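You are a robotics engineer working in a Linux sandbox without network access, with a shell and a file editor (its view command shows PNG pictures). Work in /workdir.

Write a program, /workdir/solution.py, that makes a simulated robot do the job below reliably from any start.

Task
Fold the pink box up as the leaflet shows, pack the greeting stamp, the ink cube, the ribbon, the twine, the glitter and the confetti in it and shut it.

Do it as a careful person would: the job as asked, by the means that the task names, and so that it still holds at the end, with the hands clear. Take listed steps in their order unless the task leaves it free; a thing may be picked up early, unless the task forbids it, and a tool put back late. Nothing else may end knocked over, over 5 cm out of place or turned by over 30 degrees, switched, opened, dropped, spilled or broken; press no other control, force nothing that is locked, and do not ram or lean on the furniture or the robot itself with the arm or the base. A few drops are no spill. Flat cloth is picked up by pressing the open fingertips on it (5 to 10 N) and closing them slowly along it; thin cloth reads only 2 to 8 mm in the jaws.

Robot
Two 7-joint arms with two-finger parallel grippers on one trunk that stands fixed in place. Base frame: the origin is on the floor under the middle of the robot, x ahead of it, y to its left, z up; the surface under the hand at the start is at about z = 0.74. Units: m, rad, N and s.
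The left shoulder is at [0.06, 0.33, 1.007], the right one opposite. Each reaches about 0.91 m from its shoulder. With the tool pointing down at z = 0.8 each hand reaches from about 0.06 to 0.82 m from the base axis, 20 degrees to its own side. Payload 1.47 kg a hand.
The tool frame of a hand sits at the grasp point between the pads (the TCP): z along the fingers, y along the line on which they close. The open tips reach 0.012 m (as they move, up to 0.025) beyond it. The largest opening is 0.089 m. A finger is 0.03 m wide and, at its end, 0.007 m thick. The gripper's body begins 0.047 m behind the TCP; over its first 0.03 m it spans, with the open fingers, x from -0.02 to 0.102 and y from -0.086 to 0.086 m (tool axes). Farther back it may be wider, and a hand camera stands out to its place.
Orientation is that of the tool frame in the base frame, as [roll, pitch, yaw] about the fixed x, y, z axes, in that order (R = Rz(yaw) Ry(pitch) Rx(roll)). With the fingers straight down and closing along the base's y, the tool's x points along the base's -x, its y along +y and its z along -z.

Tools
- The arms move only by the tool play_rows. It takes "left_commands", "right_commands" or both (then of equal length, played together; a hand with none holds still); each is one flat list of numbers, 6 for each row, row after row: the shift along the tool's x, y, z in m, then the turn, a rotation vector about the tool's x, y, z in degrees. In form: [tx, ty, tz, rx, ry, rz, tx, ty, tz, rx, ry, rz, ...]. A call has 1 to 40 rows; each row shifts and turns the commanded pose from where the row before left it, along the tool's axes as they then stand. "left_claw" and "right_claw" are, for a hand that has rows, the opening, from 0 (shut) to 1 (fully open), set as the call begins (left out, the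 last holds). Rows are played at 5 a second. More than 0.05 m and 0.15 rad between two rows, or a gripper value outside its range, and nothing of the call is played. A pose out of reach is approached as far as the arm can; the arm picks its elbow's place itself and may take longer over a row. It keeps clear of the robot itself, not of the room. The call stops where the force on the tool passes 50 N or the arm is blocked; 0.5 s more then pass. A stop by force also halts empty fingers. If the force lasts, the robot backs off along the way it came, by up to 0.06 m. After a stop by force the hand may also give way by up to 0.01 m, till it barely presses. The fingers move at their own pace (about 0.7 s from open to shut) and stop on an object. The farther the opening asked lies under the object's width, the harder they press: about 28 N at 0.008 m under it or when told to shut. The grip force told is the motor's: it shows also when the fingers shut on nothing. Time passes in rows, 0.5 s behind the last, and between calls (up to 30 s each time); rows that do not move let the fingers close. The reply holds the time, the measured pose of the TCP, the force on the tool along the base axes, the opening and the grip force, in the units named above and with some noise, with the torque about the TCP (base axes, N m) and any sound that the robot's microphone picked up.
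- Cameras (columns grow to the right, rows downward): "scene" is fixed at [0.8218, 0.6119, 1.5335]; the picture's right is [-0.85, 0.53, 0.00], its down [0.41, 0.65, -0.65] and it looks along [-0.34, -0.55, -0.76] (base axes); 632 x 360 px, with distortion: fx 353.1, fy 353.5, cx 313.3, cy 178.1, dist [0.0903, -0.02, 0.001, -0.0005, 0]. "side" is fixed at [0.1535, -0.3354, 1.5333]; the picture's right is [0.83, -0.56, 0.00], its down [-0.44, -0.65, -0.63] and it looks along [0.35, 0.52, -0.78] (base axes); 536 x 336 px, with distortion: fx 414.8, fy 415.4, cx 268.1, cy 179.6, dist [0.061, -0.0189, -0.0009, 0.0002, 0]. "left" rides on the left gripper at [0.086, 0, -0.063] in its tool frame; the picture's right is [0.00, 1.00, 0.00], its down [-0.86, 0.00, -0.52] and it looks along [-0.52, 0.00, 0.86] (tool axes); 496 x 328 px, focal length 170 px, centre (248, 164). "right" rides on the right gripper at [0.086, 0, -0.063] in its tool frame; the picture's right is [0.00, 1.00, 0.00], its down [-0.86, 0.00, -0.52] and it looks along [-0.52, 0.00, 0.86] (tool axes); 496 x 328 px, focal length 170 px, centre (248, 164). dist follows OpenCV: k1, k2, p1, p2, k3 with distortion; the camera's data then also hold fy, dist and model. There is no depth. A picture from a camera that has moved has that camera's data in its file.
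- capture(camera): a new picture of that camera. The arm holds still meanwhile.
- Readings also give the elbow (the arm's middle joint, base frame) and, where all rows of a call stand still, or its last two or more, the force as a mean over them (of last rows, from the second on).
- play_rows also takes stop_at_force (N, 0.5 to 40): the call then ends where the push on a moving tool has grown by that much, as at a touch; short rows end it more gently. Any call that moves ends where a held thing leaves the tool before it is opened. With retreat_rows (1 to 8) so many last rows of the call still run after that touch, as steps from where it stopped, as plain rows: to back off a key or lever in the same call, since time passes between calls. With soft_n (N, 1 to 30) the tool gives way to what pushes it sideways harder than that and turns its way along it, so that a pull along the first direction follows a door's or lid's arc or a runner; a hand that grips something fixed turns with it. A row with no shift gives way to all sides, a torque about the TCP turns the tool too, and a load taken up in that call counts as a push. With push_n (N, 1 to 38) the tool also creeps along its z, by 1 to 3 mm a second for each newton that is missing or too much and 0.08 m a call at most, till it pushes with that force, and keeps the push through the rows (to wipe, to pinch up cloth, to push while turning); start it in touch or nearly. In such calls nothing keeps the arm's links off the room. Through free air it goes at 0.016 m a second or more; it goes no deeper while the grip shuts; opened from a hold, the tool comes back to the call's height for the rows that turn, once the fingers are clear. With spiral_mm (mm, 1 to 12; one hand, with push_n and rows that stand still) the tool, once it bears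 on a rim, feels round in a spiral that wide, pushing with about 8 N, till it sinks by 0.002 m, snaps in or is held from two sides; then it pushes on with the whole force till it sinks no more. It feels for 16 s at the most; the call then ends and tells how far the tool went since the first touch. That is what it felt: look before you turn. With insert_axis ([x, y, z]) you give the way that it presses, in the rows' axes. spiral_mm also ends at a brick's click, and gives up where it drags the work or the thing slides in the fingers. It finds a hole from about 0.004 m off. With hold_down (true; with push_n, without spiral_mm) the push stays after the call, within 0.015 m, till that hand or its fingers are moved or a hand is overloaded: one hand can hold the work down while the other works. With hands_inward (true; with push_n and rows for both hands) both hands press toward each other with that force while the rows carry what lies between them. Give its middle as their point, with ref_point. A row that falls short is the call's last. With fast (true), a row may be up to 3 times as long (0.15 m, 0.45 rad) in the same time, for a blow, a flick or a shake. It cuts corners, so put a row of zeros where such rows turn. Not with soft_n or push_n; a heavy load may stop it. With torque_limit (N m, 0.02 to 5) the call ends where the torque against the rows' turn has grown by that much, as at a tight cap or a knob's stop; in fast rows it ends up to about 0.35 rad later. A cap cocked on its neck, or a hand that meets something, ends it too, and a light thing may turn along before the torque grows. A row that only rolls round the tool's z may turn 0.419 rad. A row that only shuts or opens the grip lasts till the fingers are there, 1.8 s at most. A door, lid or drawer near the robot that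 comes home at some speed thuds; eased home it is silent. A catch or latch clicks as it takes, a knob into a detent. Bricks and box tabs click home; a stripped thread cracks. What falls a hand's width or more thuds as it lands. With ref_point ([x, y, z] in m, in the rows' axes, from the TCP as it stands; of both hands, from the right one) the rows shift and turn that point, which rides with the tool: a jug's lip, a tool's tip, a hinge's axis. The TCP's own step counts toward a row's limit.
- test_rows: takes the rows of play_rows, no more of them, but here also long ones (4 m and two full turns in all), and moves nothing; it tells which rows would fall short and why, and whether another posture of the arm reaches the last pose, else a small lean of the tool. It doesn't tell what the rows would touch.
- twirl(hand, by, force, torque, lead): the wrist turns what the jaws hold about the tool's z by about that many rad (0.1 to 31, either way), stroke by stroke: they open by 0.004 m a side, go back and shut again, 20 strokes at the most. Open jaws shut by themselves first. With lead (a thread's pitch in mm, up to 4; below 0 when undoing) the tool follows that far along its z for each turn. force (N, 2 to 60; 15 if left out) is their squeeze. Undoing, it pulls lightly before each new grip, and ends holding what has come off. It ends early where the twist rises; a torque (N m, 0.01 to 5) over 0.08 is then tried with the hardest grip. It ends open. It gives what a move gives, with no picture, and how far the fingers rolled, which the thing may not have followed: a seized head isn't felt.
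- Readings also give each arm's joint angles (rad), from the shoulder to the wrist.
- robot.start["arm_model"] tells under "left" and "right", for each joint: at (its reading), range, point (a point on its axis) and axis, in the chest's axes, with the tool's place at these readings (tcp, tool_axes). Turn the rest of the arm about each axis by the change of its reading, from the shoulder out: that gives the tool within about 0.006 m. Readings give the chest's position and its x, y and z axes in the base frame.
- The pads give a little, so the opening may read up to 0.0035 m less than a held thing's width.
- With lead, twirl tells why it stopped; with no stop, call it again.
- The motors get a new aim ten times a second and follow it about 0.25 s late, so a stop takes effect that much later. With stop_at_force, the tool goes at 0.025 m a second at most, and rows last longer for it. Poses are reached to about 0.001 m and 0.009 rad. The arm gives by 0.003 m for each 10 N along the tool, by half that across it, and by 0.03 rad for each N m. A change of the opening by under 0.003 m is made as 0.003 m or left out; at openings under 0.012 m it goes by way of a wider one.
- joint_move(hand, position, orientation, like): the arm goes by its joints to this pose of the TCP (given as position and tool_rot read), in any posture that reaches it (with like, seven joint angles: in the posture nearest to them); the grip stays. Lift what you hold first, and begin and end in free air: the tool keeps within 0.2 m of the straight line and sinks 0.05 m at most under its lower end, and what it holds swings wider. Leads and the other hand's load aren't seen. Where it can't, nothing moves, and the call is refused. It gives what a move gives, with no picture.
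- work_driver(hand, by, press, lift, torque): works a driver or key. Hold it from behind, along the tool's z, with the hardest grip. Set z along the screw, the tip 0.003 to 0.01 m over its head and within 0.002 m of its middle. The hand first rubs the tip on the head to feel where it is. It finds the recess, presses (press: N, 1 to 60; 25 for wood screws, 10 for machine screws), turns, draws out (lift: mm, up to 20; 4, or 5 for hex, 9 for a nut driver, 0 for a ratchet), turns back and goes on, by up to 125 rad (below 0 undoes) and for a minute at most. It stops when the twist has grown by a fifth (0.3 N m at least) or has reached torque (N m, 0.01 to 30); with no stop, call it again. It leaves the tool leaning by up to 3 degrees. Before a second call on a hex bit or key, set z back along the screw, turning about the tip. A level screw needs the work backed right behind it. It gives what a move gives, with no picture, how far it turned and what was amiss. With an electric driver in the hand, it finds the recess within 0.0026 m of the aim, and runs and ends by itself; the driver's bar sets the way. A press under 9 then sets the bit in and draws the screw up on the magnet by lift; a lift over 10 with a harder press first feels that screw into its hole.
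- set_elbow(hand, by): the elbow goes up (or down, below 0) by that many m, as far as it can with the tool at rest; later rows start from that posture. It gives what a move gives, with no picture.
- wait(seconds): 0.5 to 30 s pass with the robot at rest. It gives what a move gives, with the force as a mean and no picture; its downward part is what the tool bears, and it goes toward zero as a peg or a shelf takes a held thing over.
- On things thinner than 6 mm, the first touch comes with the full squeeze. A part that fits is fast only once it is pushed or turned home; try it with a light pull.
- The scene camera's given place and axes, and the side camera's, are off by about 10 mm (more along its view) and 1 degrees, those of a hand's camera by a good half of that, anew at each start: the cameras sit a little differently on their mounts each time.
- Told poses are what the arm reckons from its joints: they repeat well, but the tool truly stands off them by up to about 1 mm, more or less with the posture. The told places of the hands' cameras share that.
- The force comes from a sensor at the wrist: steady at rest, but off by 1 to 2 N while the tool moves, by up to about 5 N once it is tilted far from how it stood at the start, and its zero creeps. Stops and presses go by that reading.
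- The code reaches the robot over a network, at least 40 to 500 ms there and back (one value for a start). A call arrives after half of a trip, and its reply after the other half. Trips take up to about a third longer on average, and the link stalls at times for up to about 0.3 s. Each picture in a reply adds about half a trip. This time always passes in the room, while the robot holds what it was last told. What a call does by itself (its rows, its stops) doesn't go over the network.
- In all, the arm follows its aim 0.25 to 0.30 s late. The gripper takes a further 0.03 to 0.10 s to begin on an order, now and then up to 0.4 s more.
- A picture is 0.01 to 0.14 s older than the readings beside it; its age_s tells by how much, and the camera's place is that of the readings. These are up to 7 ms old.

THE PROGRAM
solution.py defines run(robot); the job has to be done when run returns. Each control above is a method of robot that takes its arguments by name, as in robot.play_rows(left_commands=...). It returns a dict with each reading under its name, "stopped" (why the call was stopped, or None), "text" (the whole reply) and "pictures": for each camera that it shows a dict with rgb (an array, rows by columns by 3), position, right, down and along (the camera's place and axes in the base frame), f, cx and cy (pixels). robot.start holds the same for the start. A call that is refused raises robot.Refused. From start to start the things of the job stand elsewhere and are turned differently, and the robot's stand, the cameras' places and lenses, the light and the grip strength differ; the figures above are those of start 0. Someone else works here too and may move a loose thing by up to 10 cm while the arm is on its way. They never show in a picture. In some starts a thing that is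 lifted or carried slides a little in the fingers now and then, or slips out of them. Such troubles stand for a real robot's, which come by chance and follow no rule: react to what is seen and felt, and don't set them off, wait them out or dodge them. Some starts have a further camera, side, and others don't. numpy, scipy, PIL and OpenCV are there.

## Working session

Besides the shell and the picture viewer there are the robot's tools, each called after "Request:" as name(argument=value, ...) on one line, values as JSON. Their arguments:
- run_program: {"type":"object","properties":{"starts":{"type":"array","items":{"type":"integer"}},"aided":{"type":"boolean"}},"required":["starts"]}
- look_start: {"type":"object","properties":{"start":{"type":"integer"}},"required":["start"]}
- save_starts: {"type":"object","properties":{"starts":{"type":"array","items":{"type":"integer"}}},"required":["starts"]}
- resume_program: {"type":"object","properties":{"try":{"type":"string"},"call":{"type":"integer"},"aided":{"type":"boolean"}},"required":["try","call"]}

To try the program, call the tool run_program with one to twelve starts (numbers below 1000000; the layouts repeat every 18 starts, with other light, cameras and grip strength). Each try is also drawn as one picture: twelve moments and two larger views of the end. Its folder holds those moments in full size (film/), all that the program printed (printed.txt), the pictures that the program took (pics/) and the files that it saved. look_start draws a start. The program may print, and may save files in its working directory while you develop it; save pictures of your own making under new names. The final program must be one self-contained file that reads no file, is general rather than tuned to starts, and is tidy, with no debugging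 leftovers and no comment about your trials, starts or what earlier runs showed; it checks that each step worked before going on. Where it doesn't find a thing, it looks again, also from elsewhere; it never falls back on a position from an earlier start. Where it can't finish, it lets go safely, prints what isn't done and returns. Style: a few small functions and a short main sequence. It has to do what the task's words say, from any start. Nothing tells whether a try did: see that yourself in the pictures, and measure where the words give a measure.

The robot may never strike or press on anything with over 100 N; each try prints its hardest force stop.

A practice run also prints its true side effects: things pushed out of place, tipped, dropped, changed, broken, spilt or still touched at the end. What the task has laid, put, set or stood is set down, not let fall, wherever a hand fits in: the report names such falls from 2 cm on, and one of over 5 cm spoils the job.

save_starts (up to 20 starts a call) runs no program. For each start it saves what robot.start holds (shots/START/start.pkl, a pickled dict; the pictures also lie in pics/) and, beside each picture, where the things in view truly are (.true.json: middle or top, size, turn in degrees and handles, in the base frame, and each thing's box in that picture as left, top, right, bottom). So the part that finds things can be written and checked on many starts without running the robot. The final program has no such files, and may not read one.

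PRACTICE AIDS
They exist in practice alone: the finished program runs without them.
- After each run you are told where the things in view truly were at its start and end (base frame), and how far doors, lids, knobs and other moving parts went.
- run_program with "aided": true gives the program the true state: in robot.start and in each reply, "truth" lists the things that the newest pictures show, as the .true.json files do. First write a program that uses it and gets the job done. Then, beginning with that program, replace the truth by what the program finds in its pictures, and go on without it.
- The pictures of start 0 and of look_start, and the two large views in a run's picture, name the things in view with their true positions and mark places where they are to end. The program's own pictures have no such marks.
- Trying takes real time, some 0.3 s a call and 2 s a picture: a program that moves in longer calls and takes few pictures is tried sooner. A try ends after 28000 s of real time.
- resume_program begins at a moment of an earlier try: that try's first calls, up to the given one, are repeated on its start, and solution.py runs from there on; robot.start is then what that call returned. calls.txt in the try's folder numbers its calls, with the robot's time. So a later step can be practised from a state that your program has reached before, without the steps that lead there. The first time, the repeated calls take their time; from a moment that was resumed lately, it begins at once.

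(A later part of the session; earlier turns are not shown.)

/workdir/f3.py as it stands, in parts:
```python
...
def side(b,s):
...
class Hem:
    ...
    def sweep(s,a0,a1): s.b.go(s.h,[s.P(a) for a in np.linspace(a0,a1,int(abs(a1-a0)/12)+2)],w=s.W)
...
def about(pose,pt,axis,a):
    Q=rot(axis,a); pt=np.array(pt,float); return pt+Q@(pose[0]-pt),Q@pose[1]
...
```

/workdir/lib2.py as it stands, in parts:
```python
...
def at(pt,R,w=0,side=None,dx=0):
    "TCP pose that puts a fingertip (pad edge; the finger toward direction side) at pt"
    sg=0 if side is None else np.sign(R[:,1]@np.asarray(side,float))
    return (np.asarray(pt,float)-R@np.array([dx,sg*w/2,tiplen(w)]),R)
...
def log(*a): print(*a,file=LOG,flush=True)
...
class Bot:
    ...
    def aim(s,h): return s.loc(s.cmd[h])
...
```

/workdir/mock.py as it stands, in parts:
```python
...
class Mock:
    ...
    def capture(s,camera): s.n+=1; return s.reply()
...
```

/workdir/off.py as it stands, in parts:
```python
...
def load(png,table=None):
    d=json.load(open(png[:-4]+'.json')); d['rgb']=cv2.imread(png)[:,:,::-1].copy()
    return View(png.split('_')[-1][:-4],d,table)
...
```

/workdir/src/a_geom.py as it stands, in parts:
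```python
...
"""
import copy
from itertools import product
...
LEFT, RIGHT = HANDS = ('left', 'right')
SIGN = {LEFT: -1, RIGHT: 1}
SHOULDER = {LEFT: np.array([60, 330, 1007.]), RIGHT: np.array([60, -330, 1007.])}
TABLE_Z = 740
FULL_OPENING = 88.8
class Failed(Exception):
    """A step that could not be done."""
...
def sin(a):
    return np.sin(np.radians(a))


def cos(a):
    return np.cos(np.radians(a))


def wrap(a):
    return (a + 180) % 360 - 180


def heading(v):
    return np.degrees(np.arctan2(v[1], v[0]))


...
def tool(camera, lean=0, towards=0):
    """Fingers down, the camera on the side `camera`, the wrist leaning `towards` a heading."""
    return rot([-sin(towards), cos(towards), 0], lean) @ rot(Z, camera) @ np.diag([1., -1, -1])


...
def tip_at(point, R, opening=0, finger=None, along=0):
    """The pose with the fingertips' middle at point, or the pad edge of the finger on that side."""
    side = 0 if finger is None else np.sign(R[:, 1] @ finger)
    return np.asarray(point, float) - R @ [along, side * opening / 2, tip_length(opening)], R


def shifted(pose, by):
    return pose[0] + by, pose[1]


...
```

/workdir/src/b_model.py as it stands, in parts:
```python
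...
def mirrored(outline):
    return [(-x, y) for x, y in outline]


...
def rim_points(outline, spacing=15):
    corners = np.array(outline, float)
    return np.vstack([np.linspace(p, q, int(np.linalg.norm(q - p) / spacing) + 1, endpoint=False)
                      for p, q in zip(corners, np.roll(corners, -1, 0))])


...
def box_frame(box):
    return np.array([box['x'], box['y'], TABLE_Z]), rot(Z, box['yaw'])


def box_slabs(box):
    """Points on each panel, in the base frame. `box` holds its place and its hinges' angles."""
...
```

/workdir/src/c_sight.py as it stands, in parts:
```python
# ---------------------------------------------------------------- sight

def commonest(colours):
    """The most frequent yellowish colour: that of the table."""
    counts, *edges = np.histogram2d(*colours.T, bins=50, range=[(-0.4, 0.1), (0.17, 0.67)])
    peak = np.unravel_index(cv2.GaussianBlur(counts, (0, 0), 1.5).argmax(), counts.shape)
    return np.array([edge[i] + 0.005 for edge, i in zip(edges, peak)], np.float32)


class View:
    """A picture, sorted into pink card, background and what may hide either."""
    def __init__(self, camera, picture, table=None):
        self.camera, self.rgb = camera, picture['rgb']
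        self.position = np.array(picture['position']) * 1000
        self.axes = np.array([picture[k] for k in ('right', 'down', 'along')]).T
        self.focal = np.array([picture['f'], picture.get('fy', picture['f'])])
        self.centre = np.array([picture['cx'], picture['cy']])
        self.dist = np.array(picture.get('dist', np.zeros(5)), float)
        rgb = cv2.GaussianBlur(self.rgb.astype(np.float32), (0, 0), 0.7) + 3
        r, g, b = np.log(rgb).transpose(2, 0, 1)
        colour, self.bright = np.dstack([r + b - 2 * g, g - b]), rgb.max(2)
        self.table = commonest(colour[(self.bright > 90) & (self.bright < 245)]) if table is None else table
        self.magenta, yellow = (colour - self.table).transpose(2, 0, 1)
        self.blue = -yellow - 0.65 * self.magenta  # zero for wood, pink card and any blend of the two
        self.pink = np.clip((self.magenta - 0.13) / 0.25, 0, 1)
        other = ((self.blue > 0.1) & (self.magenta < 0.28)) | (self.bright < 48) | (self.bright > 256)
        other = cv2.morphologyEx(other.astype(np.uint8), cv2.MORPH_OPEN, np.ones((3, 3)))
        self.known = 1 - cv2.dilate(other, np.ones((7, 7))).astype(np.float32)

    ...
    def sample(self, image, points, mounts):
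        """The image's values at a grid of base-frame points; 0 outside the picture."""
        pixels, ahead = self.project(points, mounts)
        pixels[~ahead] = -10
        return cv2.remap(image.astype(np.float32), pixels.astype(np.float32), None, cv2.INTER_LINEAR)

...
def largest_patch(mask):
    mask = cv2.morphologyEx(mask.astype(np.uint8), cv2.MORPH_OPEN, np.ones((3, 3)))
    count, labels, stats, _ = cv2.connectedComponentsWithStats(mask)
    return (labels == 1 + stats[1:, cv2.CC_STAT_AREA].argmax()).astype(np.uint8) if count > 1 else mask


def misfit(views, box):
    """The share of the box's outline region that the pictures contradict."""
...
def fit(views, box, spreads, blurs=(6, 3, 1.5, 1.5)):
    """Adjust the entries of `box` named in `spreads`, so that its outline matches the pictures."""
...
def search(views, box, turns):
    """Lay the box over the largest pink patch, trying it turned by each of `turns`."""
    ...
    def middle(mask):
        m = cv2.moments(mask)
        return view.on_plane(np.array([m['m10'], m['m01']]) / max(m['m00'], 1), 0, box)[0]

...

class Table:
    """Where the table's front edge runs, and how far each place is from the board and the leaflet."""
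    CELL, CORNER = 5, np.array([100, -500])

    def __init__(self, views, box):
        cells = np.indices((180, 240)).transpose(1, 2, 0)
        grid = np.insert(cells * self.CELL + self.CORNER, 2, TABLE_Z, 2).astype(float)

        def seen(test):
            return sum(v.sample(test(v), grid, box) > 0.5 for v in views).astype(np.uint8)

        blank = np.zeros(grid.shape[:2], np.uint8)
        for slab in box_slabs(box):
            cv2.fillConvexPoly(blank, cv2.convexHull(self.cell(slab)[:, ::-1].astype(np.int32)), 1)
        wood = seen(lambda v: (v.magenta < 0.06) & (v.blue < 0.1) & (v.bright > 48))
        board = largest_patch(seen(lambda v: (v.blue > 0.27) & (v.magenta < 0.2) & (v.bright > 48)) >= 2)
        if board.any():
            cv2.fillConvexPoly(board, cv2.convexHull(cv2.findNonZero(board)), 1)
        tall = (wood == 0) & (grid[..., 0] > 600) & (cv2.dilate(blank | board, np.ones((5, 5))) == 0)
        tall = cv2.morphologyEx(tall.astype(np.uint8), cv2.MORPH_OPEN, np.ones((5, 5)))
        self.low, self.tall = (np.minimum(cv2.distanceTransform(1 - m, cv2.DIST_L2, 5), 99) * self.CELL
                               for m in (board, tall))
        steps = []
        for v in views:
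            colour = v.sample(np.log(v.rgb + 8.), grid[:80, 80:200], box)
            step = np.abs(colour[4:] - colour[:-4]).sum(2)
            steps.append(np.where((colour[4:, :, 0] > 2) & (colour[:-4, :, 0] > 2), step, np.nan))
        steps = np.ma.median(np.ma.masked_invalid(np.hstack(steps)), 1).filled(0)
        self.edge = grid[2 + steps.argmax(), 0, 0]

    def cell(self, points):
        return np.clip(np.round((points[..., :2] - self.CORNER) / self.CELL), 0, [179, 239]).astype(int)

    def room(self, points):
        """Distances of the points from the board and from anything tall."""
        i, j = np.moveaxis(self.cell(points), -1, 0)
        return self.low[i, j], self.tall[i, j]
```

View /workdir/v/a.png

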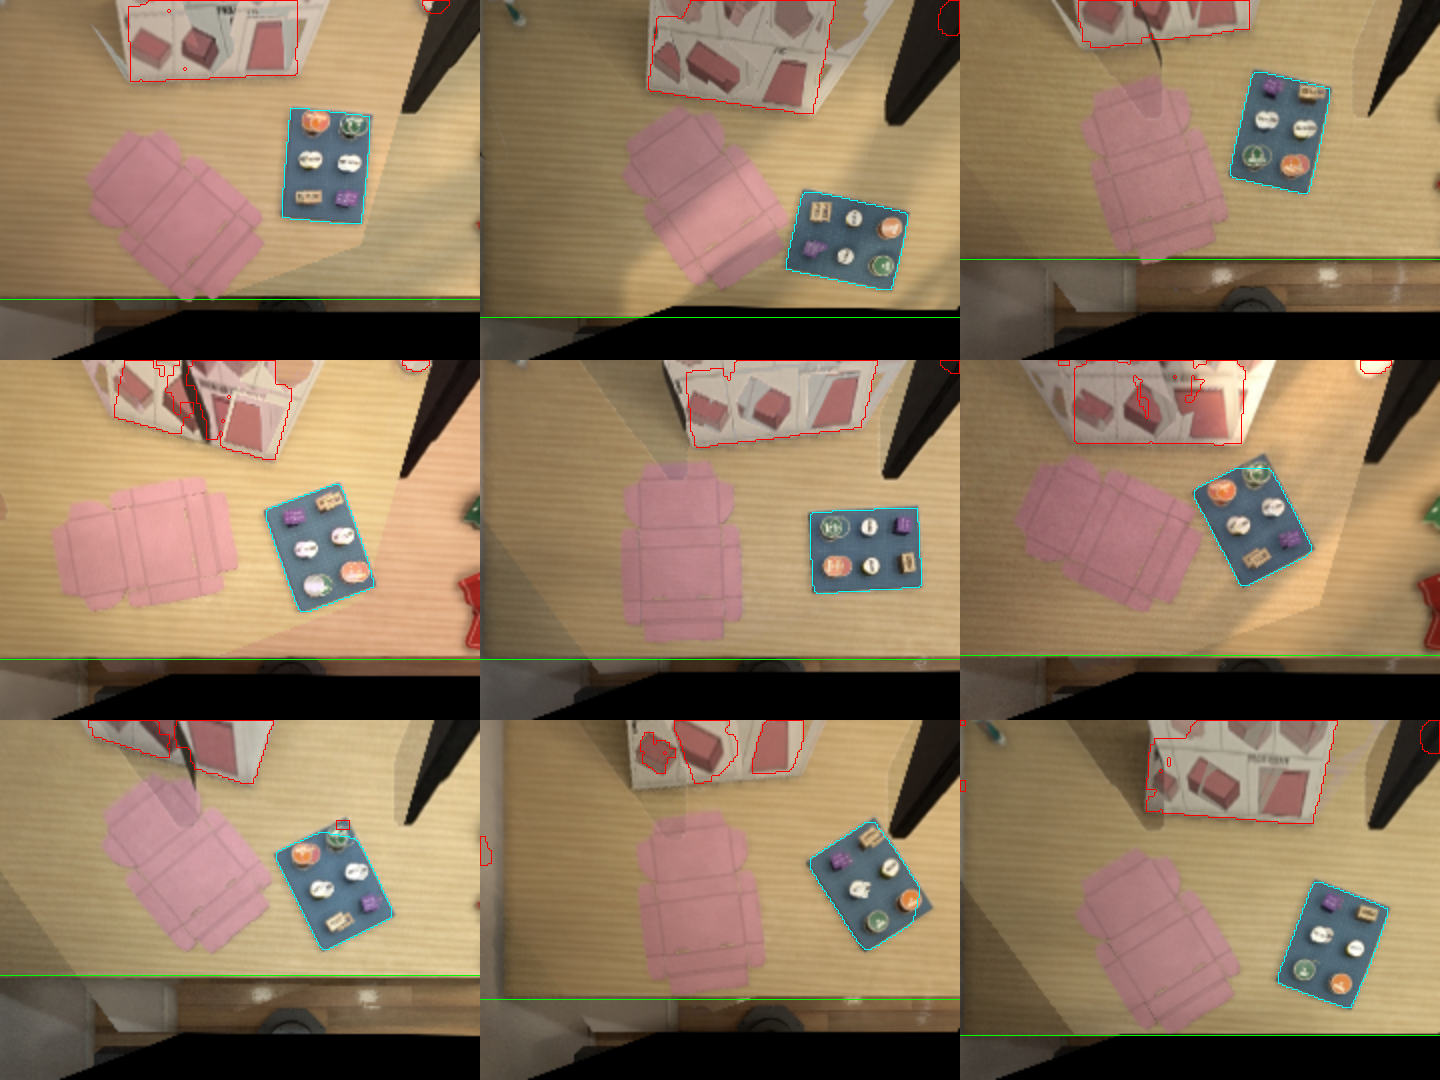

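```bash
cd /workdir; python3 - <<'E'
s=open('src/c_sight.py').read()
s=s.replace("""        self.table = commonest(colour[(self.bright > 90) & (self.bright < 245)]) if table is None else table
""","""        self.table = commonest(self.sample(colour, table_grid()[40:120, :220], {})) if table is None else table
""")
s=s.replace("*colours.T, bins","*colours.reshape(-1, 2).T, bins")
s=s.replace("def commonest(",'''def table_grid():
    """Points of the table's plane, 5 mm apart."""
    return np.insert(np.indices((180, 240)).transpose(1, 2, 0) * 5. + GRID_CORNER, 2, TABLE_Z, 2)


def grid_cell(points):
    return np.clip(np.round((points[..., :2] - GRID_CORNER) / 5), 0, [179, 239]).astype(np.int32)


def commonest(''').replace("-- sight\n","-- sight\n\nGRID_CORNER = np.array([100, -500])\n\n")
a=s.index("class Table:")
s=s[:a]+'''class Table:
    """Where the table's front edge runs, and how far each place is from the board and the leaflet."""

    def __init__(self, views, box):
        grid = table_grid()

        def votes(test):
            return sum(v.sample(test(v) & (v.bright > 48), grid, box) > 0.5 for v in views)

        taken = np.zeros(grid.shape[:2], np.uint8)
        board = largest_patch(votes(lambda v: (v.blue > 0.27) & (v.magenta < 0.2)) >= 2)
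        if board.any():
            cv2.fillConvexPoly(board, cv2.boxPoints(cv2.minAreaRect(cv2.findNonZero(board))).round().astype(int), 1)
        for slab in box_slabs(box):
            cv2.fillConvexPoly(taken, cv2.convexHull(grid_cell(slab)[:, ::-1].copy()), 1)
        wood = votes(lambda v: (v.magenta < 0.06) & (v.blue < 0.1))
        tall = (wood == 0) & (grid[..., 0] > 600) & (cv2.dilate(taken | board, np.ones((5, 5))) == 0)
        tall = cv2.morphologyEx(tall.astype(np.uint8), cv2.MORPH_OPEN, np.ones((5, 5)))
        self.to_board, self.to_tall = (5 * np.minimum(cv2.distanceTransform(1 - m, cv2.DIST_L2, 5), 99)
                                       for m in (board, tall))
        self.board = grid[board > 0].mean(0) if board.any() else None
        colours = np.hstack([v.sample(np.log(v.rgb + 8.), grid[:80, 80:200], box) for v in views])
        colours = np.ma.masked_less(colours, 2)
        steps = np.ma.median(np.abs(colours[4:] - colours[:-4]).sum(2), 1).filled(0)
        self.edge = grid[2 + steps.argmax(), 0, 0]

    def room(self, points):
        """Distances of the points from the board, from anything tall and from the table's edge."""
        i, j = np.moveaxis(grid_cell(points), -1, 0)
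        return self.to_board[i, j], self.to_tall[i, j], points[..., 0] - self.edge


'''
open('src/c_sight.py','w').write(s)
E
cat > src/d_rig.py <<'E'
# ---------------------------------------------------------------- the arms

POSTURE = {LEFT: [-0.5, -0.3, 0.4, 2.2, 0.1, 1.1], RIGHT: [0, 0.5, 0.9, 1.7, -0.4, 1.2]}


def wrist_angle(hand, pose):
    """The camera's heading from the arm's own; the wrist can't turn through 180."""
    return wrap(heading(pose[1][:, 0]) - heading(pose[0] - SHOULDER[hand]))


def turn_between(R, Q):
    return Rotation.from_matrix(R.T @ Q).as_rotvec()


def in_rows(start, waypoints, step):
    """Cut the way into rows. Each waypoint holds a pose for every moving hand."""
    rows, before = [], np.zeros((len(start), 3))
    for goal in waypoints:
        shifts = np.array([q - p for (p, _), (q, _) in zip(start, goal)])
        turns = np.array([turn_between(R, Q) for (_, R), (_, Q) in zip(start, goal)])
        lengths, speeds = np.linalg.norm(shifts, axis=1), np.linalg.norm(before, axis=1)
        count = int(max(lengths.max() / step, np.linalg.norm(turns, axis=1).max() / 0.145) - 1e-6) + 1
        if ((speeds > 14) & ((before * shifts).sum(1) < 0.7 * speeds * lengths)).any():
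            rows.append(start)  # a pause, so that the corner isn't cut
        rows += [[(p + shift * i / count, R @ Rotation.from_rotvec(turn * i / count).as_matrix())
                  for (p, R), shift, turn in zip(start, shifts, turns)] for i in range(1, count + 1)]
        start, before = goal, shifts / count
    return rows


class Rig:
    """The robot, moved in the box frame, and what is known of the box."""

    def __init__(self, robot):
        self.robot, self.last = robot, robot.start
        self.box = dict.fromkeys([*PANELS, *PLACE, 'on lid'], 0)
        self.table, self.colours, self.pressing, self.clicks = None, {}, {}, 0
        self.aim = {hand: self.measured(hand) for hand in HANDS}

    def measured(self, hand):
        return (np.array(self.last[hand + '_position']) * 1000,
                Rotation.from_euler('xyz', self.last[hand + '_tool_rot']).as_matrix())

    def local(self, pose):
        origin, B = box_frame(self.box)
        return B.T @ (pose[0] - origin), B.T @ pose[1]

    def world(self, pose):
        origin, B = box_frame(self.box)
        return origin + B @ pose[0], B @ pose[1]

    def pose(self, hand):
        return self.local(self.aim[hand])

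    def opening(self, hand):
        return self.last[hand + '_grip_width'] * 1000

    def force(self, hand):
        return box_frame(self.box)[1].T @ self.last[hand + '_force']

    def call(self, name, **arguments):
        try:
            self.last = getattr(self.robot, name)(**arguments)
        except self.robot.Refused as refusal:
            raise Failed(f'a move was refused ({refusal})') from None
        heard = re.search('heard:.*', self.last['text'])
        self.clicks += heard[0].count('click') if heard else 0

    def play(self, hands, rows, openings, options):
        for i, hand in enumerate(hands):
            numbers = []
            for q, Q in (row[i] for row in rows):
                p, R = self.aim[hand]
                numbers += [*(R.T @ (q - p) / 1000), *np.degrees(turn_between(R, Q))]
                self.aim[hand] = q, Q
            options = {**options, hand + '_commands': [float(n) for n in numbers]}
            if openings.get(hand) is not None:
                options[hand + '_claw'] = float(np.clip(openings[hand] / FULL_OPENING, 0, 1))
        self.call('play_rows', **options)
        if self.last['stopped']:
            self.aim.update({hand: self.measured(hand) for hand in hands})
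        return self.last['stopped']

    def move(self, ways, openings=None, step=45, **options):
        """Take the hands through their lists of poses together. Tells whether a touch ended it."""
        hands, length = list(ways), max(len(way) for way in ways.values())
        waypoints = [[self.world(way[min(i, len(way) - 1)]) for way in ways.values()] for i in range(length)]
        rows = in_rows([self.aim[hand] for hand in hands], waypoints, step)
        while rows:
            stopped = self.play(hands, rows[:40], openings or {}, options)
            if not stopped:
                rows = rows[40:]
            elif 'left the tool' in stopped:
                done = int(re.search(r'row (\d+)', stopped)[1])
                rows = in_rows([self.aim[hand] for hand in hands], rows[min(done, len(rows) - 1):], step)
            elif 'stop_at_force' in options:
                return True
            else:
                raise Failed(f'a move was stopped ({stopped})')
        for hand in hands:
            if np.linalg.norm(self.measured(hand)[0] - self.aim[hand][0]) > 35:
                self.aim[hand] = self.measured(hand)
                raise Failed(f'the {hand} hand did not get where it should')
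        return False

    def go(self, hand, way, opening=None, **options):
        return self.move({hand: way}, {hand: opening}, **options)

    def nudge(self, hand, by, opening=None, rows=2, **options):
        way = [shifted(self.pose(hand), by * (i + 1) / rows) for i in range(rows)]
        return self.go(hand, way, opening, **options)

    def grip(self, hand, opening):
        self.nudge(hand, 0 * Z, opening, 3)

    def dwell(self, seconds):
        self.call('wait', seconds=seconds)

    def travel(self, goals, openings=None):
        """Through free air: up to the goal's height, then across, the wrist turning the way it can."""
        ways = {}
        for hand, (q, Q) in goals.items():
            p, R = self.pose(hand)
            ends = self.aim[hand], self.world((q, Q))
            turn = wrist_angle(hand, ends[1]) - wrist_angle(hand, ends[0]) + wrap(
                heading(ends[1][0] - SHOULDER[hand]) - heading(ends[0][0] - SHOULDER[hand]))
            top = max(p[2], q[2])
            p, over = np.array([*p[:2], top]), np.array([*q[:2], top])
            ways[hand] = [(p, R), ((p + over) / 2, tool(heading(R[:, 0]) + turn / 2)), (over, Q), (q, Q)]
            if abs(turn) < 120:
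                del ways[hand][1]
        self.move(ways, openings)
        self.aim.update({hand: self.measured(hand) for hand in goals})

    def jump(self, hand, pose, posture=None):
        """Go by the joints, to set the elbow and the wrist anew."""
        p, R = self.world(pose)
        like = [*(posture or POSTURE[hand]), -SIGN[hand] * np.radians(wrist_angle(hand, (p, R)))]
        self.call('joint_move', hand=hand, position=(p / 1000).tolist(), like=[float(q) for q in like],
                  orientation=Rotation.from_matrix(R).as_euler('xyz').tolist())
        self.aim[hand] = self.measured(hand)

    def touch(self, hand, pose, force=2):
        """Go down towards pose until the hand meets something; how far above pose that is."""
        if not self.go(hand, [pose], step=1.5, stop_at_force=force):
            raise Failed(f'the {hand} hand found nothing under it')
        return self.pose(hand)[0][2] - pose[0][2]

    def bear_down(self, hand, force=28):
        """Hold down what the fingers touch. The arm gives outwards under load, so it aims inwards."""
        inwards = (self.local((SHOULDER[hand], np.eye(3)))[0] - self.pose(hand)[0]) * [1, 1, 0]
        self.pressing[hand] = (inwards * (2 / np.linalg.norm(inwards) + 0.009) - 12.6 * Z) * force / 28
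        self.nudge(hand, self.pressing[hand], rows=3)
        self.nudge(hand, 0 * Z, rows=3, push_n=force, hold_down=True,
                   insert_axis=(self.pose(hand)[1].T @ -Z).tolist())

    def let_up(self, hand, opening=None):
        if hand in self.pressing:
            self.nudge(hand, 3 * Z - self.pressing.pop(hand), rows=3)
        if opening:
            self.grip(hand, opening)
        self.nudge(hand, 25 * Z)
        self.aim[hand] = self.measured(hand)
        self.nudge(hand, 60 * Z)

    def view(self, camera):
        view = View(camera, self.robot.capture(camera=camera)['pictures'][camera], self.colours.get(camera))
        self.colours[camera] = view.table
        return view

    def look(self, hands, angles=None):
        """Update the box's place, and those hinges for which `angles` lists possible values.

        Tells how far the box was from where it was thought to be.
        """
        angles = angles or {}
        before, spreads = self.box, {'x': 5, 'y': 5, 'yaw': 2, **dict.fromkeys(angles, 8)}
        views = [self.view(hand) for hand in hands]
        for wide in (False, True):
            box = search(views, before, (-20, 0, 20)) if wide else before
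            for name, values in angles.items():
                box = min(({**box, name: a} for a in values), key=lambda b: misfit(views, b))
            box = fit(views, box, spreads, (6, 6, 3, 3, 1.5, 1.5))
            if misfit(views, box) < 0.1:
                self.box = box
                return np.hypot(box['x'] - before['x'], box['y'] - before['y']) + 2 * abs(box['yaw'] - before['yaw'])
        raise Failed('the box does not look as it should')

    def approach(self, goals, openings=None, angles=None):
        """Travel to poses over the box and look from there; follow the box if it has been moved."""
        for _ in range(4):
            self.travel(goals, openings)
            if self.look(list(goals), angles) < 10:
                return
        raise Failed('the box keeps moving')


E
sed -i 's/^import copy$/import re/' src/a_geom.py
cat > src/e_place.py <<'E'
# ---------------------------------------------------------------- finding the blank and making room for it

SURVEY = [{LEFT: (400, 300, 1120, 200), RIGHT: (400, -50, 1100, 180)},
          {LEFT: (450, 220, 1000, 270), RIGHT: (500, -150, 1000, 90)},
          {LEFT: (550, 320, 1020, 0), RIGHT: (520, 0, 1020, 0)},
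          {LEFT: (500, 400, 1070, 80), RIGHT: (480, 60, 960, -80)}]
MOUNTS = {(hand, i): 6 if i < 3 else 0.6 for hand in HANDS for i in range(6)}
MIDDLE = np.array([0, 45, 0])

# What a stage needs: the place that suits the arms, the front line that must lie on the table, and
# the right half of the outline that the card and the fingers sweep.
FOLDING = (462, 187, -86), -105, [(105, -185), (175, -125), (175, 120), (145, 220), (90, 290), (0, 290)]
ON_LID = (393, 187, -86), 40, [(115, -75), (115, 60), (165, 170), (165, 220), (150, 315), (0, 325)]
PACKING = (405, 180, -86), -78, [(115, -75), (115, 120), (110, 280), (0, 290)]


def survey_poses(rig, station):
    return {hand: rig.local((np.array(at[:3], float), tool(at[3]))) for hand, at in SURVEY[station].items()}


def survey(rig):
    """Find the blank and its surroundings, and how the cameras sit on the hands."""
    for hand, pose in survey_poses(rig, 0).items():
        rig.jump(hand, pose)
    for _ in range(3):
        views = []
        for station in range(len(SURVEY)):
            rig.travel(survey_poses(rig, station))
            views += [rig.view(hand) for hand in HANDS]
        box = search(views[:2], rig.box, range(0, 360, 20))
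        box = fit(views, box, {'x': 50, 'y': 50, 'yaw': 10, **MOUNTS}, (6, 6, 3, 3, 1.5, 1.5, 1.5))
        if misfit(views, box) < 0.05:
            rig.box, rig.table = {**box, 'yaw': wrap(box['yaw'] + 86) - 86}, Table(views, box)
            return
    raise Failed('the flat box was not found')


def on_table(places, points):
    """Box-frame points in the base frame, for any array of places (x, y, yaw)."""
    x, y, yaw = np.moveaxis(np.asarray(places, float)[..., None], -2, 0)
    u, v = np.asarray(points, float).T[:2]
    return np.stack([x + u * cos(yaw) - v * sin(yaw), y + u * sin(yaw) + v * cos(yaw)], -1)


def place_of(box):
    return np.array([box[k] for k in PLACE])


def place_cost(table, stage, places):
    ideal, front, half = stage
    board, tall, _ = table.room(on_table(places, rim_points(half + mirrored(half)[::-1])))
    edge = table.room(on_table(places, [(-102, front), (102, front)]))[2]
    cramped = np.maximum(10 - np.minimum(board, tall), 0).max(-1) + np.maximum(-edge, 0).max(-1)
    return (((places - np.array(ideal)) / [30, 25, 7]) ** 2).sum(-1) + 4 * cramped


def best_place(table, stage):
    places = np.array(list(product(range(330, 520, 5), range(150, 320, 5), range(-94, -68, 2))))
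    return places[place_cost(table, stage, places).argmin()]


def slide_way(start, ends, t):
    """Places at the fractions t of straight strokes, turning about the blank's middle."""
    start, ends = (np.concatenate([on_table(p, [MIDDLE])[..., 0, :], p[..., 2:]], -1) for p in (start, ends))
    way = start + (ends - start)[..., None, :] * t[:, None]
    return np.concatenate([on_table(way, [-MIDDLE])[..., 0, :], way[..., 2:]], -1)


def edge_grips():
    """Pairs of opposite points on the blank's edge, the left hand's first."""
    pairs = [((-149, y), (149, y)) for y in (-40, 0, 40)] + [((x, -165), (x, 275)) for x in (-15, 15)]
    return [np.array(pair[::order], float) for pair in pairs for order in (1, -1)]


def grip_suits(table, hand, grip, side, way):
    """For each stroke, whether the hand can follow its point, with its camera to that side."""
    mine, other = grip[::-SIGN[hand]]
    out = (mine - other) / np.linalg.norm(mine - other)
    across = side * np.array([-out[1], out[0]])
    finger = on_table(way, [mine + out * a + across * b for a in (0, 22) for b in (-15, 15)])
    body = on_table(way, [mine + out * 55, mine + across * 105, mine - across * 40])
    arm, neighbour = np.moveaxis(on_table(way, [mine + out * 7, other]) - SHOULDER[hand][:2], -2, 0)
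    reach = np.linalg.norm(arm, axis=-1)
    nearest = arm * np.clip((arm * neighbour).sum(-1) / reach ** 2, 0, 1)[..., None]
    wrist = wrap(way[..., 2] + heading(across) - heading(np.moveaxis(arm, -1, 0)))
    board, _, edge = table.room(finger)
    return ((board.min(-1) > 4) & (edge.min(-1) > 5) & (table.room(body)[1].min(-1) > 15)
            & (reach > 230) & (reach < 700) & (np.abs(wrist) < 145) & (SIGN[hand] * (
                arm[..., 0] * neighbour[..., 1] - arm[..., 1] * neighbour[..., 0]) > 0)
            & (np.linalg.norm(neighbour - nearest, axis=-1) > 165)).all(-1)


def plan_stroke(table, start, goal):
    """The two-handed stroke that brings the blank nearest to goal: its end, grip and camera sides."""
    shifts = np.array(list(product(range(-120, 121, 20), range(-40, 201, 20), [0])))
    yaws = np.linspace(goal[2], start[2], 13)
    ends = np.vstack([slide_way(goal, goal * [1, 1, 0] + yaw * Z, np.ones(1)) * [0, 0, 1]
                      + np.r_[on_table(goal, [MIDDLE])[0] - on_table(yaw * Z, [MIDDLE])[0], 0] + shifts for yaw in yaws])
    way = slide_way(start, ends, np.linspace(0, 1, 13))
    outline = np.vstack(list(SLABS.values()))[:, :2].astype(np.float32)
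    room = np.minimum(*table.room(on_table(way, rim_points(cv2.convexHull(outline)[:, 0], 30)))[:2]).min(-1)
    miss = np.linalg.norm((ends - goal) * [1, 1, 8], axis=1)
    miss[(room < np.minimum(room[:, :1] - 2, 15)).any(1)] = np.inf
    options = []
    for grip in edge_grips():
        suits = {(hand, side): grip_suits(table, hand, grip, side, way) for hand in HANDS for side in (1, -1)}
        for left, right in product((1, -1), repeat=2):
            misses = np.where(suits[LEFT, left] & suits[RIGHT, right], miss, np.inf)
            options.append((misses.min() + 0.02 * np.abs(grip.mean(0) - MIDDLE[:2]).min(), ends[misses.argmin()], grip, (left, right)))
    best = min(options, key=lambda option: option[0])
    if not best[0] < np.linalg.norm((start - goal) * [1, 1, 8]) - 5:
        raise Failed('there is no room to move the flat box')
    return best[1:]


def moved_to(rig, pose, place):
    """A box-frame pose, carried along as the box goes to another place."""
    origin, B = box_frame(dict(zip(PLACE, place)))
    return rig.local((origin + B @ pose[0], B @ pose[1]))


def slide_blank(rig, end, grip, sides):
    """Clamp the blank between the backs of the shut fingers and slide it over the table."""
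    points = dict(zip(HANDS, np.insert(grip, 2, 0, 1)))
    across = (points[RIGHT] - points[LEFT]) / np.linalg.norm(grip[1] - grip[0])

    def beside(hand, gap, z):
        out = SIGN[hand] * across
        return tip_at(points[hand] + out * (gap + 7) + z * Z, tool(heading(out) + 90 * sides[hand == RIGHT]))

    rig.travel({hand: beside(hand, 7, 110) for hand in HANDS}, dict.fromkeys(HANDS, 0))
    if rig.look(HANDS) > 10:
        return
    rig.move({hand: [beside(hand, 7, z) for z in (110, 14, 7)] for hand in HANDS})
    floor = {hand: rig.touch(hand, beside(hand, 7, -4)) - 4.5 for hand in HANDS}
    rig.move({hand: [beside(hand, gap, floor[hand]) for gap in (7, -3)] for hand in HANDS}, step=5)
    start = place_of(rig.box)
    way = slide_way(start, end, np.linspace(0, 1, int(np.abs((end - start) / [12, 12, 3]).max()) + 3))
    rig.move({hand: [moved_to(rig, beside(hand, -3, floor[hand]), p) for p in way] for hand in HANDS})
    rig.box.update(zip(PLACE, end))
    rig.move({hand: [beside(hand, 5, floor[hand] + 1), beside(hand, 5, 130)] for hand in HANDS})


def place_blank(rig):
    """Bring the blank to where both hands can work on it, its front towards the robot."""
    for _ in range(9):
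        goal, here = best_place(rig.table, FOLDING), place_of(rig.box)
        if place_cost(rig.table, FOLDING, here) < place_cost(rig.table, FOLDING, goal) + 1.5 or (
                np.abs(here - goal) < [6, 6, 2]).all():
            return
        slide_blank(rig, *plan_stroke(rig.table, here, goal))
        rig.travel(survey_poses(rig, 2))
        rig.look(HANDS)
    raise Failed('the flat box could not be moved into place')


E
sed -i 's/\[a-c\]_/[a-e]_/' off.py
cat > t7.py <<'E'
from off import *
R=pickle.load(open('v/cal.pkl','rb'))
for n,b in enumerate(R):
    V=[load(f) for f in sorted(glob.glob(f'runs/037_start{n}/pics/*.png'))[4:] if 'scene' not in f]; V2=[]
    for f in sorted(glob.glob(f'runs/037_start{n}/pics/*.png'))[4:]:
        if 'scene' not in f: V2.append(load(f,V[0 if 'left' in f else 1].table))
    T=Table(V2,b); G=[best_place(T,s) for s in (FOLDING,ON_LID,PACKING)]; print(n,T.edge,*G,np.array([place_cost(T,s,g) for s,g in zip((FOLDING,ON_LID,PACKING),G)]))
    p=place_of(b); p[2]=wrap(p[2]+86)-86; t=time.time()
    for k in range(6):
        if place_cost(T,FOLDING,p)<place_cost(T,FOLDING,G[0])+1.5: break
        try: e,g,s=plan_stroke(T,p,G[0])
        except Failed as x: print('   ',x); break
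        print('    ',p,'->',e,g.tolist(),s); p=e
print(time.time()-t)
E
python3 t7.py
```

```text
0 250.0 [460 185 -86] [395 185 -86] [405 180 -86] [0. 0. 0.]
     [426.5 223.6 -41.6] -> [460. 185. -86.] [[-149.0, 0.0], [149.0, 0.0]] (-1, 1)
1 205.0 [445 185 -86] [395 185 -86] [405 180 -86] [0.3 0.  0. ]
     [460.8 109.  -55.2] -> [445. 185. -86.] [[-149.0, -40.0], [149.0, -40.0]] (-1, 1)
2 350.0 [465 205 -86] [395 185 -86] [435 180 -86] [0.5 0.  1. ]
     [522.1 198.5 -71.9] -> [465. 205. -86.] [[-149.0, -40.0], [149.0, -40.0]] (-1, 1)
3 250.0 [450 200 -84] [395 190 -84] [405 180 -86] [0.5 0.1 0. ]
     [540.6 282.6  10.4] -> [447.8 208.7 -36.8] [[15.0, 275.0], [15.0, -165.0]] (-1, 1)
     [447.8 208.7 -36.8] -> [450. 200. -84.] [[-149.0, -40.0], [149.0, -40.0]] (-1, 1)
4 250.0 [460 185 -86] [395 185 -86] [405 180 -86] [0. 0. 0.]
5 260.0 [425 230 -78] [370 215 -76] [395 200 -82] [5.8 3.9 1.1]
     [544.5 279.1 -25.6] -> [520.9 264.2 -38.7] [[15.0, 275.0], [15.0, -165.0]] (1, 1)
    there is no room to move the flat box
6 360.0 [470 185 -88] [395 185 -86] [440 180 -90] [0.2 0.  1.7]
    there is no room to move the flat box
7 300.0 [460 185 -86] [395 185 -86] [405 180 -86] [0. 0. 0.]
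     [485.3 142.2 -82.7] -> [460. 185. -86.] [[-149.0, -40.0], [149.0, -40.0]] (-1, 1)
8 210.0 [455 185 -86] [395 185 -86] [405 180 -86] [0.1 0.  0. ]
     [399.7 178.2 -58.3] -> [455. 185. -86.] [[-149.0, 0.0], [149.0, 0.0]] (-1, 1)
0.8769724369049072
```

```bash
cd /workdir; python3 - <<'E'
s=open('src/e_place.py').read()
a=s.index("def slide_way"); b=s.index("def moved_to")
s=s[:a]+'''def about(places, point):
    """Places told by another point of the box instead of its origin."""
    return np.concatenate([on_table(places, [point])[..., 0, :], places[..., 2:]], -1)


def slide_way(start, ends, count):
    """Places along straight strokes, the blank turning about its middle."""
    start, ends = about(start, MIDDLE), about(ends, MIDDLE)
    return about(start + (ends - start)[..., None, :] * np.linspace(0, 1, count)[:, None], -MIDDLE)


def edge_grips():
    """Pairs of opposite points on the blank's edge, the left hand's first."""
    pairs = [((-149, y), (149, y)) for y in (20, -40)] + [((x, -165), (x, 275)) for x in (-15, 15)]
    return [np.array(pair[::order], float) for pair in pairs for order in (1, -1)]


def stance_suits(table, hand, grip, stance, way):
    """For each stroke, whether the hand can follow its point of the grip."""
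    (mine, other), (side, lean) = grip[::-SIGN[hand]], stance
    out = (mine - other) / np.linalg.norm(mine - other)
    across = np.array([-out[1], out[0]])
    finger = on_table(way, [mine + out * a + across * b for a in (0, 22) for b in (-15, 15)])
    body = on_table(way, [mine + out * 55, mine + across * (side * 105 + lean), mine - across * side * 40])
    wrists = on_table(way, [mine + out * 7 + across * 260 * sin(lean), other]) - SHOULDER[hand][:2]
    arm, neighbour = np.moveaxis(wrists, -2, 0)
    reach = np.linalg.norm(arm, axis=-1)
    nearest = arm * np.clip((arm * neighbour).sum(-1) / reach ** 2, 0, 1)[..., None]
    bearing = heading(np.moveaxis(arm, -1, 0))
    uncrossed = SIGN[hand] * wrap(heading(np.moveaxis(neighbour, -1, 0)) - bearing) > 0
    board, _, edge = table.room(finger)
    return ((board.min(-1) > 4) & (edge.min(-1) > 5) & (table.room(body)[1].min(-1) > 15)
            & (reach > 230) & (reach < 695) & (np.abs(wrap(way[..., 2] + heading(side * across) - bearing)) < 145)
            & uncrossed & (np.linalg.norm(neighbour - nearest, axis=-1) > 165)).all(-1)


def plan_stroke(table, start, goal):
    """The two-handed stroke that brings the blank nearest to goal: its end, grip and stances."""
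    offsets = product(range(-120, 121, 20), range(-40, 201, 20), np.linspace(0, start[2] - goal[2], 13))
    ends = about(about(goal, MIDDLE) + np.array(list(offsets)), -MIDDLE)
    hull = cv2.convexHull(np.vstack(list(SLABS.values()))[:, :2].astype(np.float32))[:, 0]
    room = np.minimum(*table.room(on_table(slide_way(start, ends, 13), rim_points(hull, 30)))[:2]).min(-1)
    ends = ends[(room >= np.minimum(room[:, :1] - 2, 15)).all(1)]
    ways, miss = slide_way(start, ends, 13), np.linalg.norm((ends - goal) * [1, 1, 8], axis=1)
    stances, best, least = [(side, lean) for lean in (0, 16, -16) for side in (1, -1)], None, np.inf
    for grip in edge_grips():
        suits = np.array([[stance_suits(table, hand, grip, s, ways) for s in stances] for hand in HANDS])
        misses = np.where(suits.any(1).all(0), miss, np.inf)
        if misses.min(initial=np.inf) < least - 1:
            least, i = misses.min(), misses.argmin()
            best = ends[i], grip, {hand: stances[k] for hand, k in zip(HANDS, suits[..., i].argmax(1))}
    if least > np.linalg.norm((start - goal) * [1, 1, 8]) - 5:
        raise Failed('there is no room to move the flat box')
    return best


'''+s[b:]
s=s.replace("def slide_blank(rig, end, grip, sides):","def slide_blank(rig, end, grip, stances):")
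s=s.replace("""        out = SIGN[hand] * across
        return tip_at(points[hand] + out * (gap + 7) + z * Z, tool(heading(out) + 90 * sides[hand == RIGHT]))
""","""        out, (side, lean) = SIGN[hand] * across, stances[hand]
        R = tool(heading(out) + 90 * side, lean, heading(out) + 90)
        return tip_at(points[hand] + out * (gap + 7) + (z + 15 * sin(abs(lean))) * Z, R)
""")
s=s.replace("slide_way(start, end, np.linspace(0, 1, int(np.abs((end - start) / [12, 12, 3]).max()) + 3))","slide_way(start, end, int(np.abs((end - start) / [12, 12, 3]).max()) + 3)")
open('src/e_place.py','w').write(s)
E
sed -i 's/g.tolist(),s)/g.tolist(),list(s.values()))/' t7.py; python3 t7.py
```

```text
0 250.0 [460 185 -86] [395 185 -86] [405 180 -86] [0. 0. 0.]
     [426.5 223.6 -41.6] -> [460. 185. -86.] [[-149.0, 20.0], [149.0, 20.0]] [(-1, 0), (1, 0)]
1 205.0 [445 185 -86] [395 185 -86] [405 180 -86] [0.3 0.  0. ]
     [460.8 109.  -55.2] -> [445. 185. -86.] [[-149.0, 20.0], [149.0, 20.0]] [(-1, 0), (1, 0)]
2 350.0 [465 205 -86] [395 185 -86] [435 180 -86] [0.5 0.  1. ]
     [522.1 198.5 -71.9] -> [465. 205. -86.] [[-149.0, 20.0], [149.0, 20.0]] [(-1, 0), (1, 0)]
3 250.0 [450 200 -84] [395 190 -84] [405 180 -86] [0.5 0.1 0. ]
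     [540.6 282.6  10.4] -> [447.8 208.7 -36.8] [[15.0, 275.0], [15.0, -165.0]] [(-1, 0), (1, 0)]
     [447.8 208.7 -36.8] -> [450. 200. -84.] [[-149.0, 20.0], [149.0, 20.0]] [(-1, 0), (1, -16)]
4 250.0 [460 185 -86] [395 185 -86] [405 180 -86] [0. 0. 0.]
5 260.0 [425 230 -78] [370 215 -76] [395 200 -82] [5.8 3.9 1.1]
     [544.5 279.1 -25.6] -> [435.9 228.9 -47.4] [[15.0, 275.0], [15.0, -165.0]] [(1, 0), (1, 16)]
     [435.9 228.9 -47.4] -> [425. 230. -78.] [[-149.0, 20.0], [149.0, 20.0]] [(-1, 0), (1, 0)]
6 360.0 [470 185 -88] [395 185 -86] [440 180 -90] [0.2 0.  1.7]
     [600.2 200.1 -50.5] -> [470. 185. -88.] [[-149.0, -40.0], [149.0, -40.0]] [(-1, 0), (1, -16)]
7 300.0 [460 185 -86] [395 185 -86] [405 180 -86] [0. 0. 0.]
     [485.3 142.2 -82.7] -> [460. 185. -86.] [[-149.0, 20.0], [149.0, 20.0]] [(-1, 0), (1, 0)]
8 210.0 [455 185 -86] [395 185 -86] [405 180 -86] [0.1 0.  0. ]
     [399.7 178.2 -58.3] -> [455. 185. -86.] [[-149.0, 20.0], [149.0, 20.0]] [(-1, 0), (1, 0)]
1.6741187572479248
```

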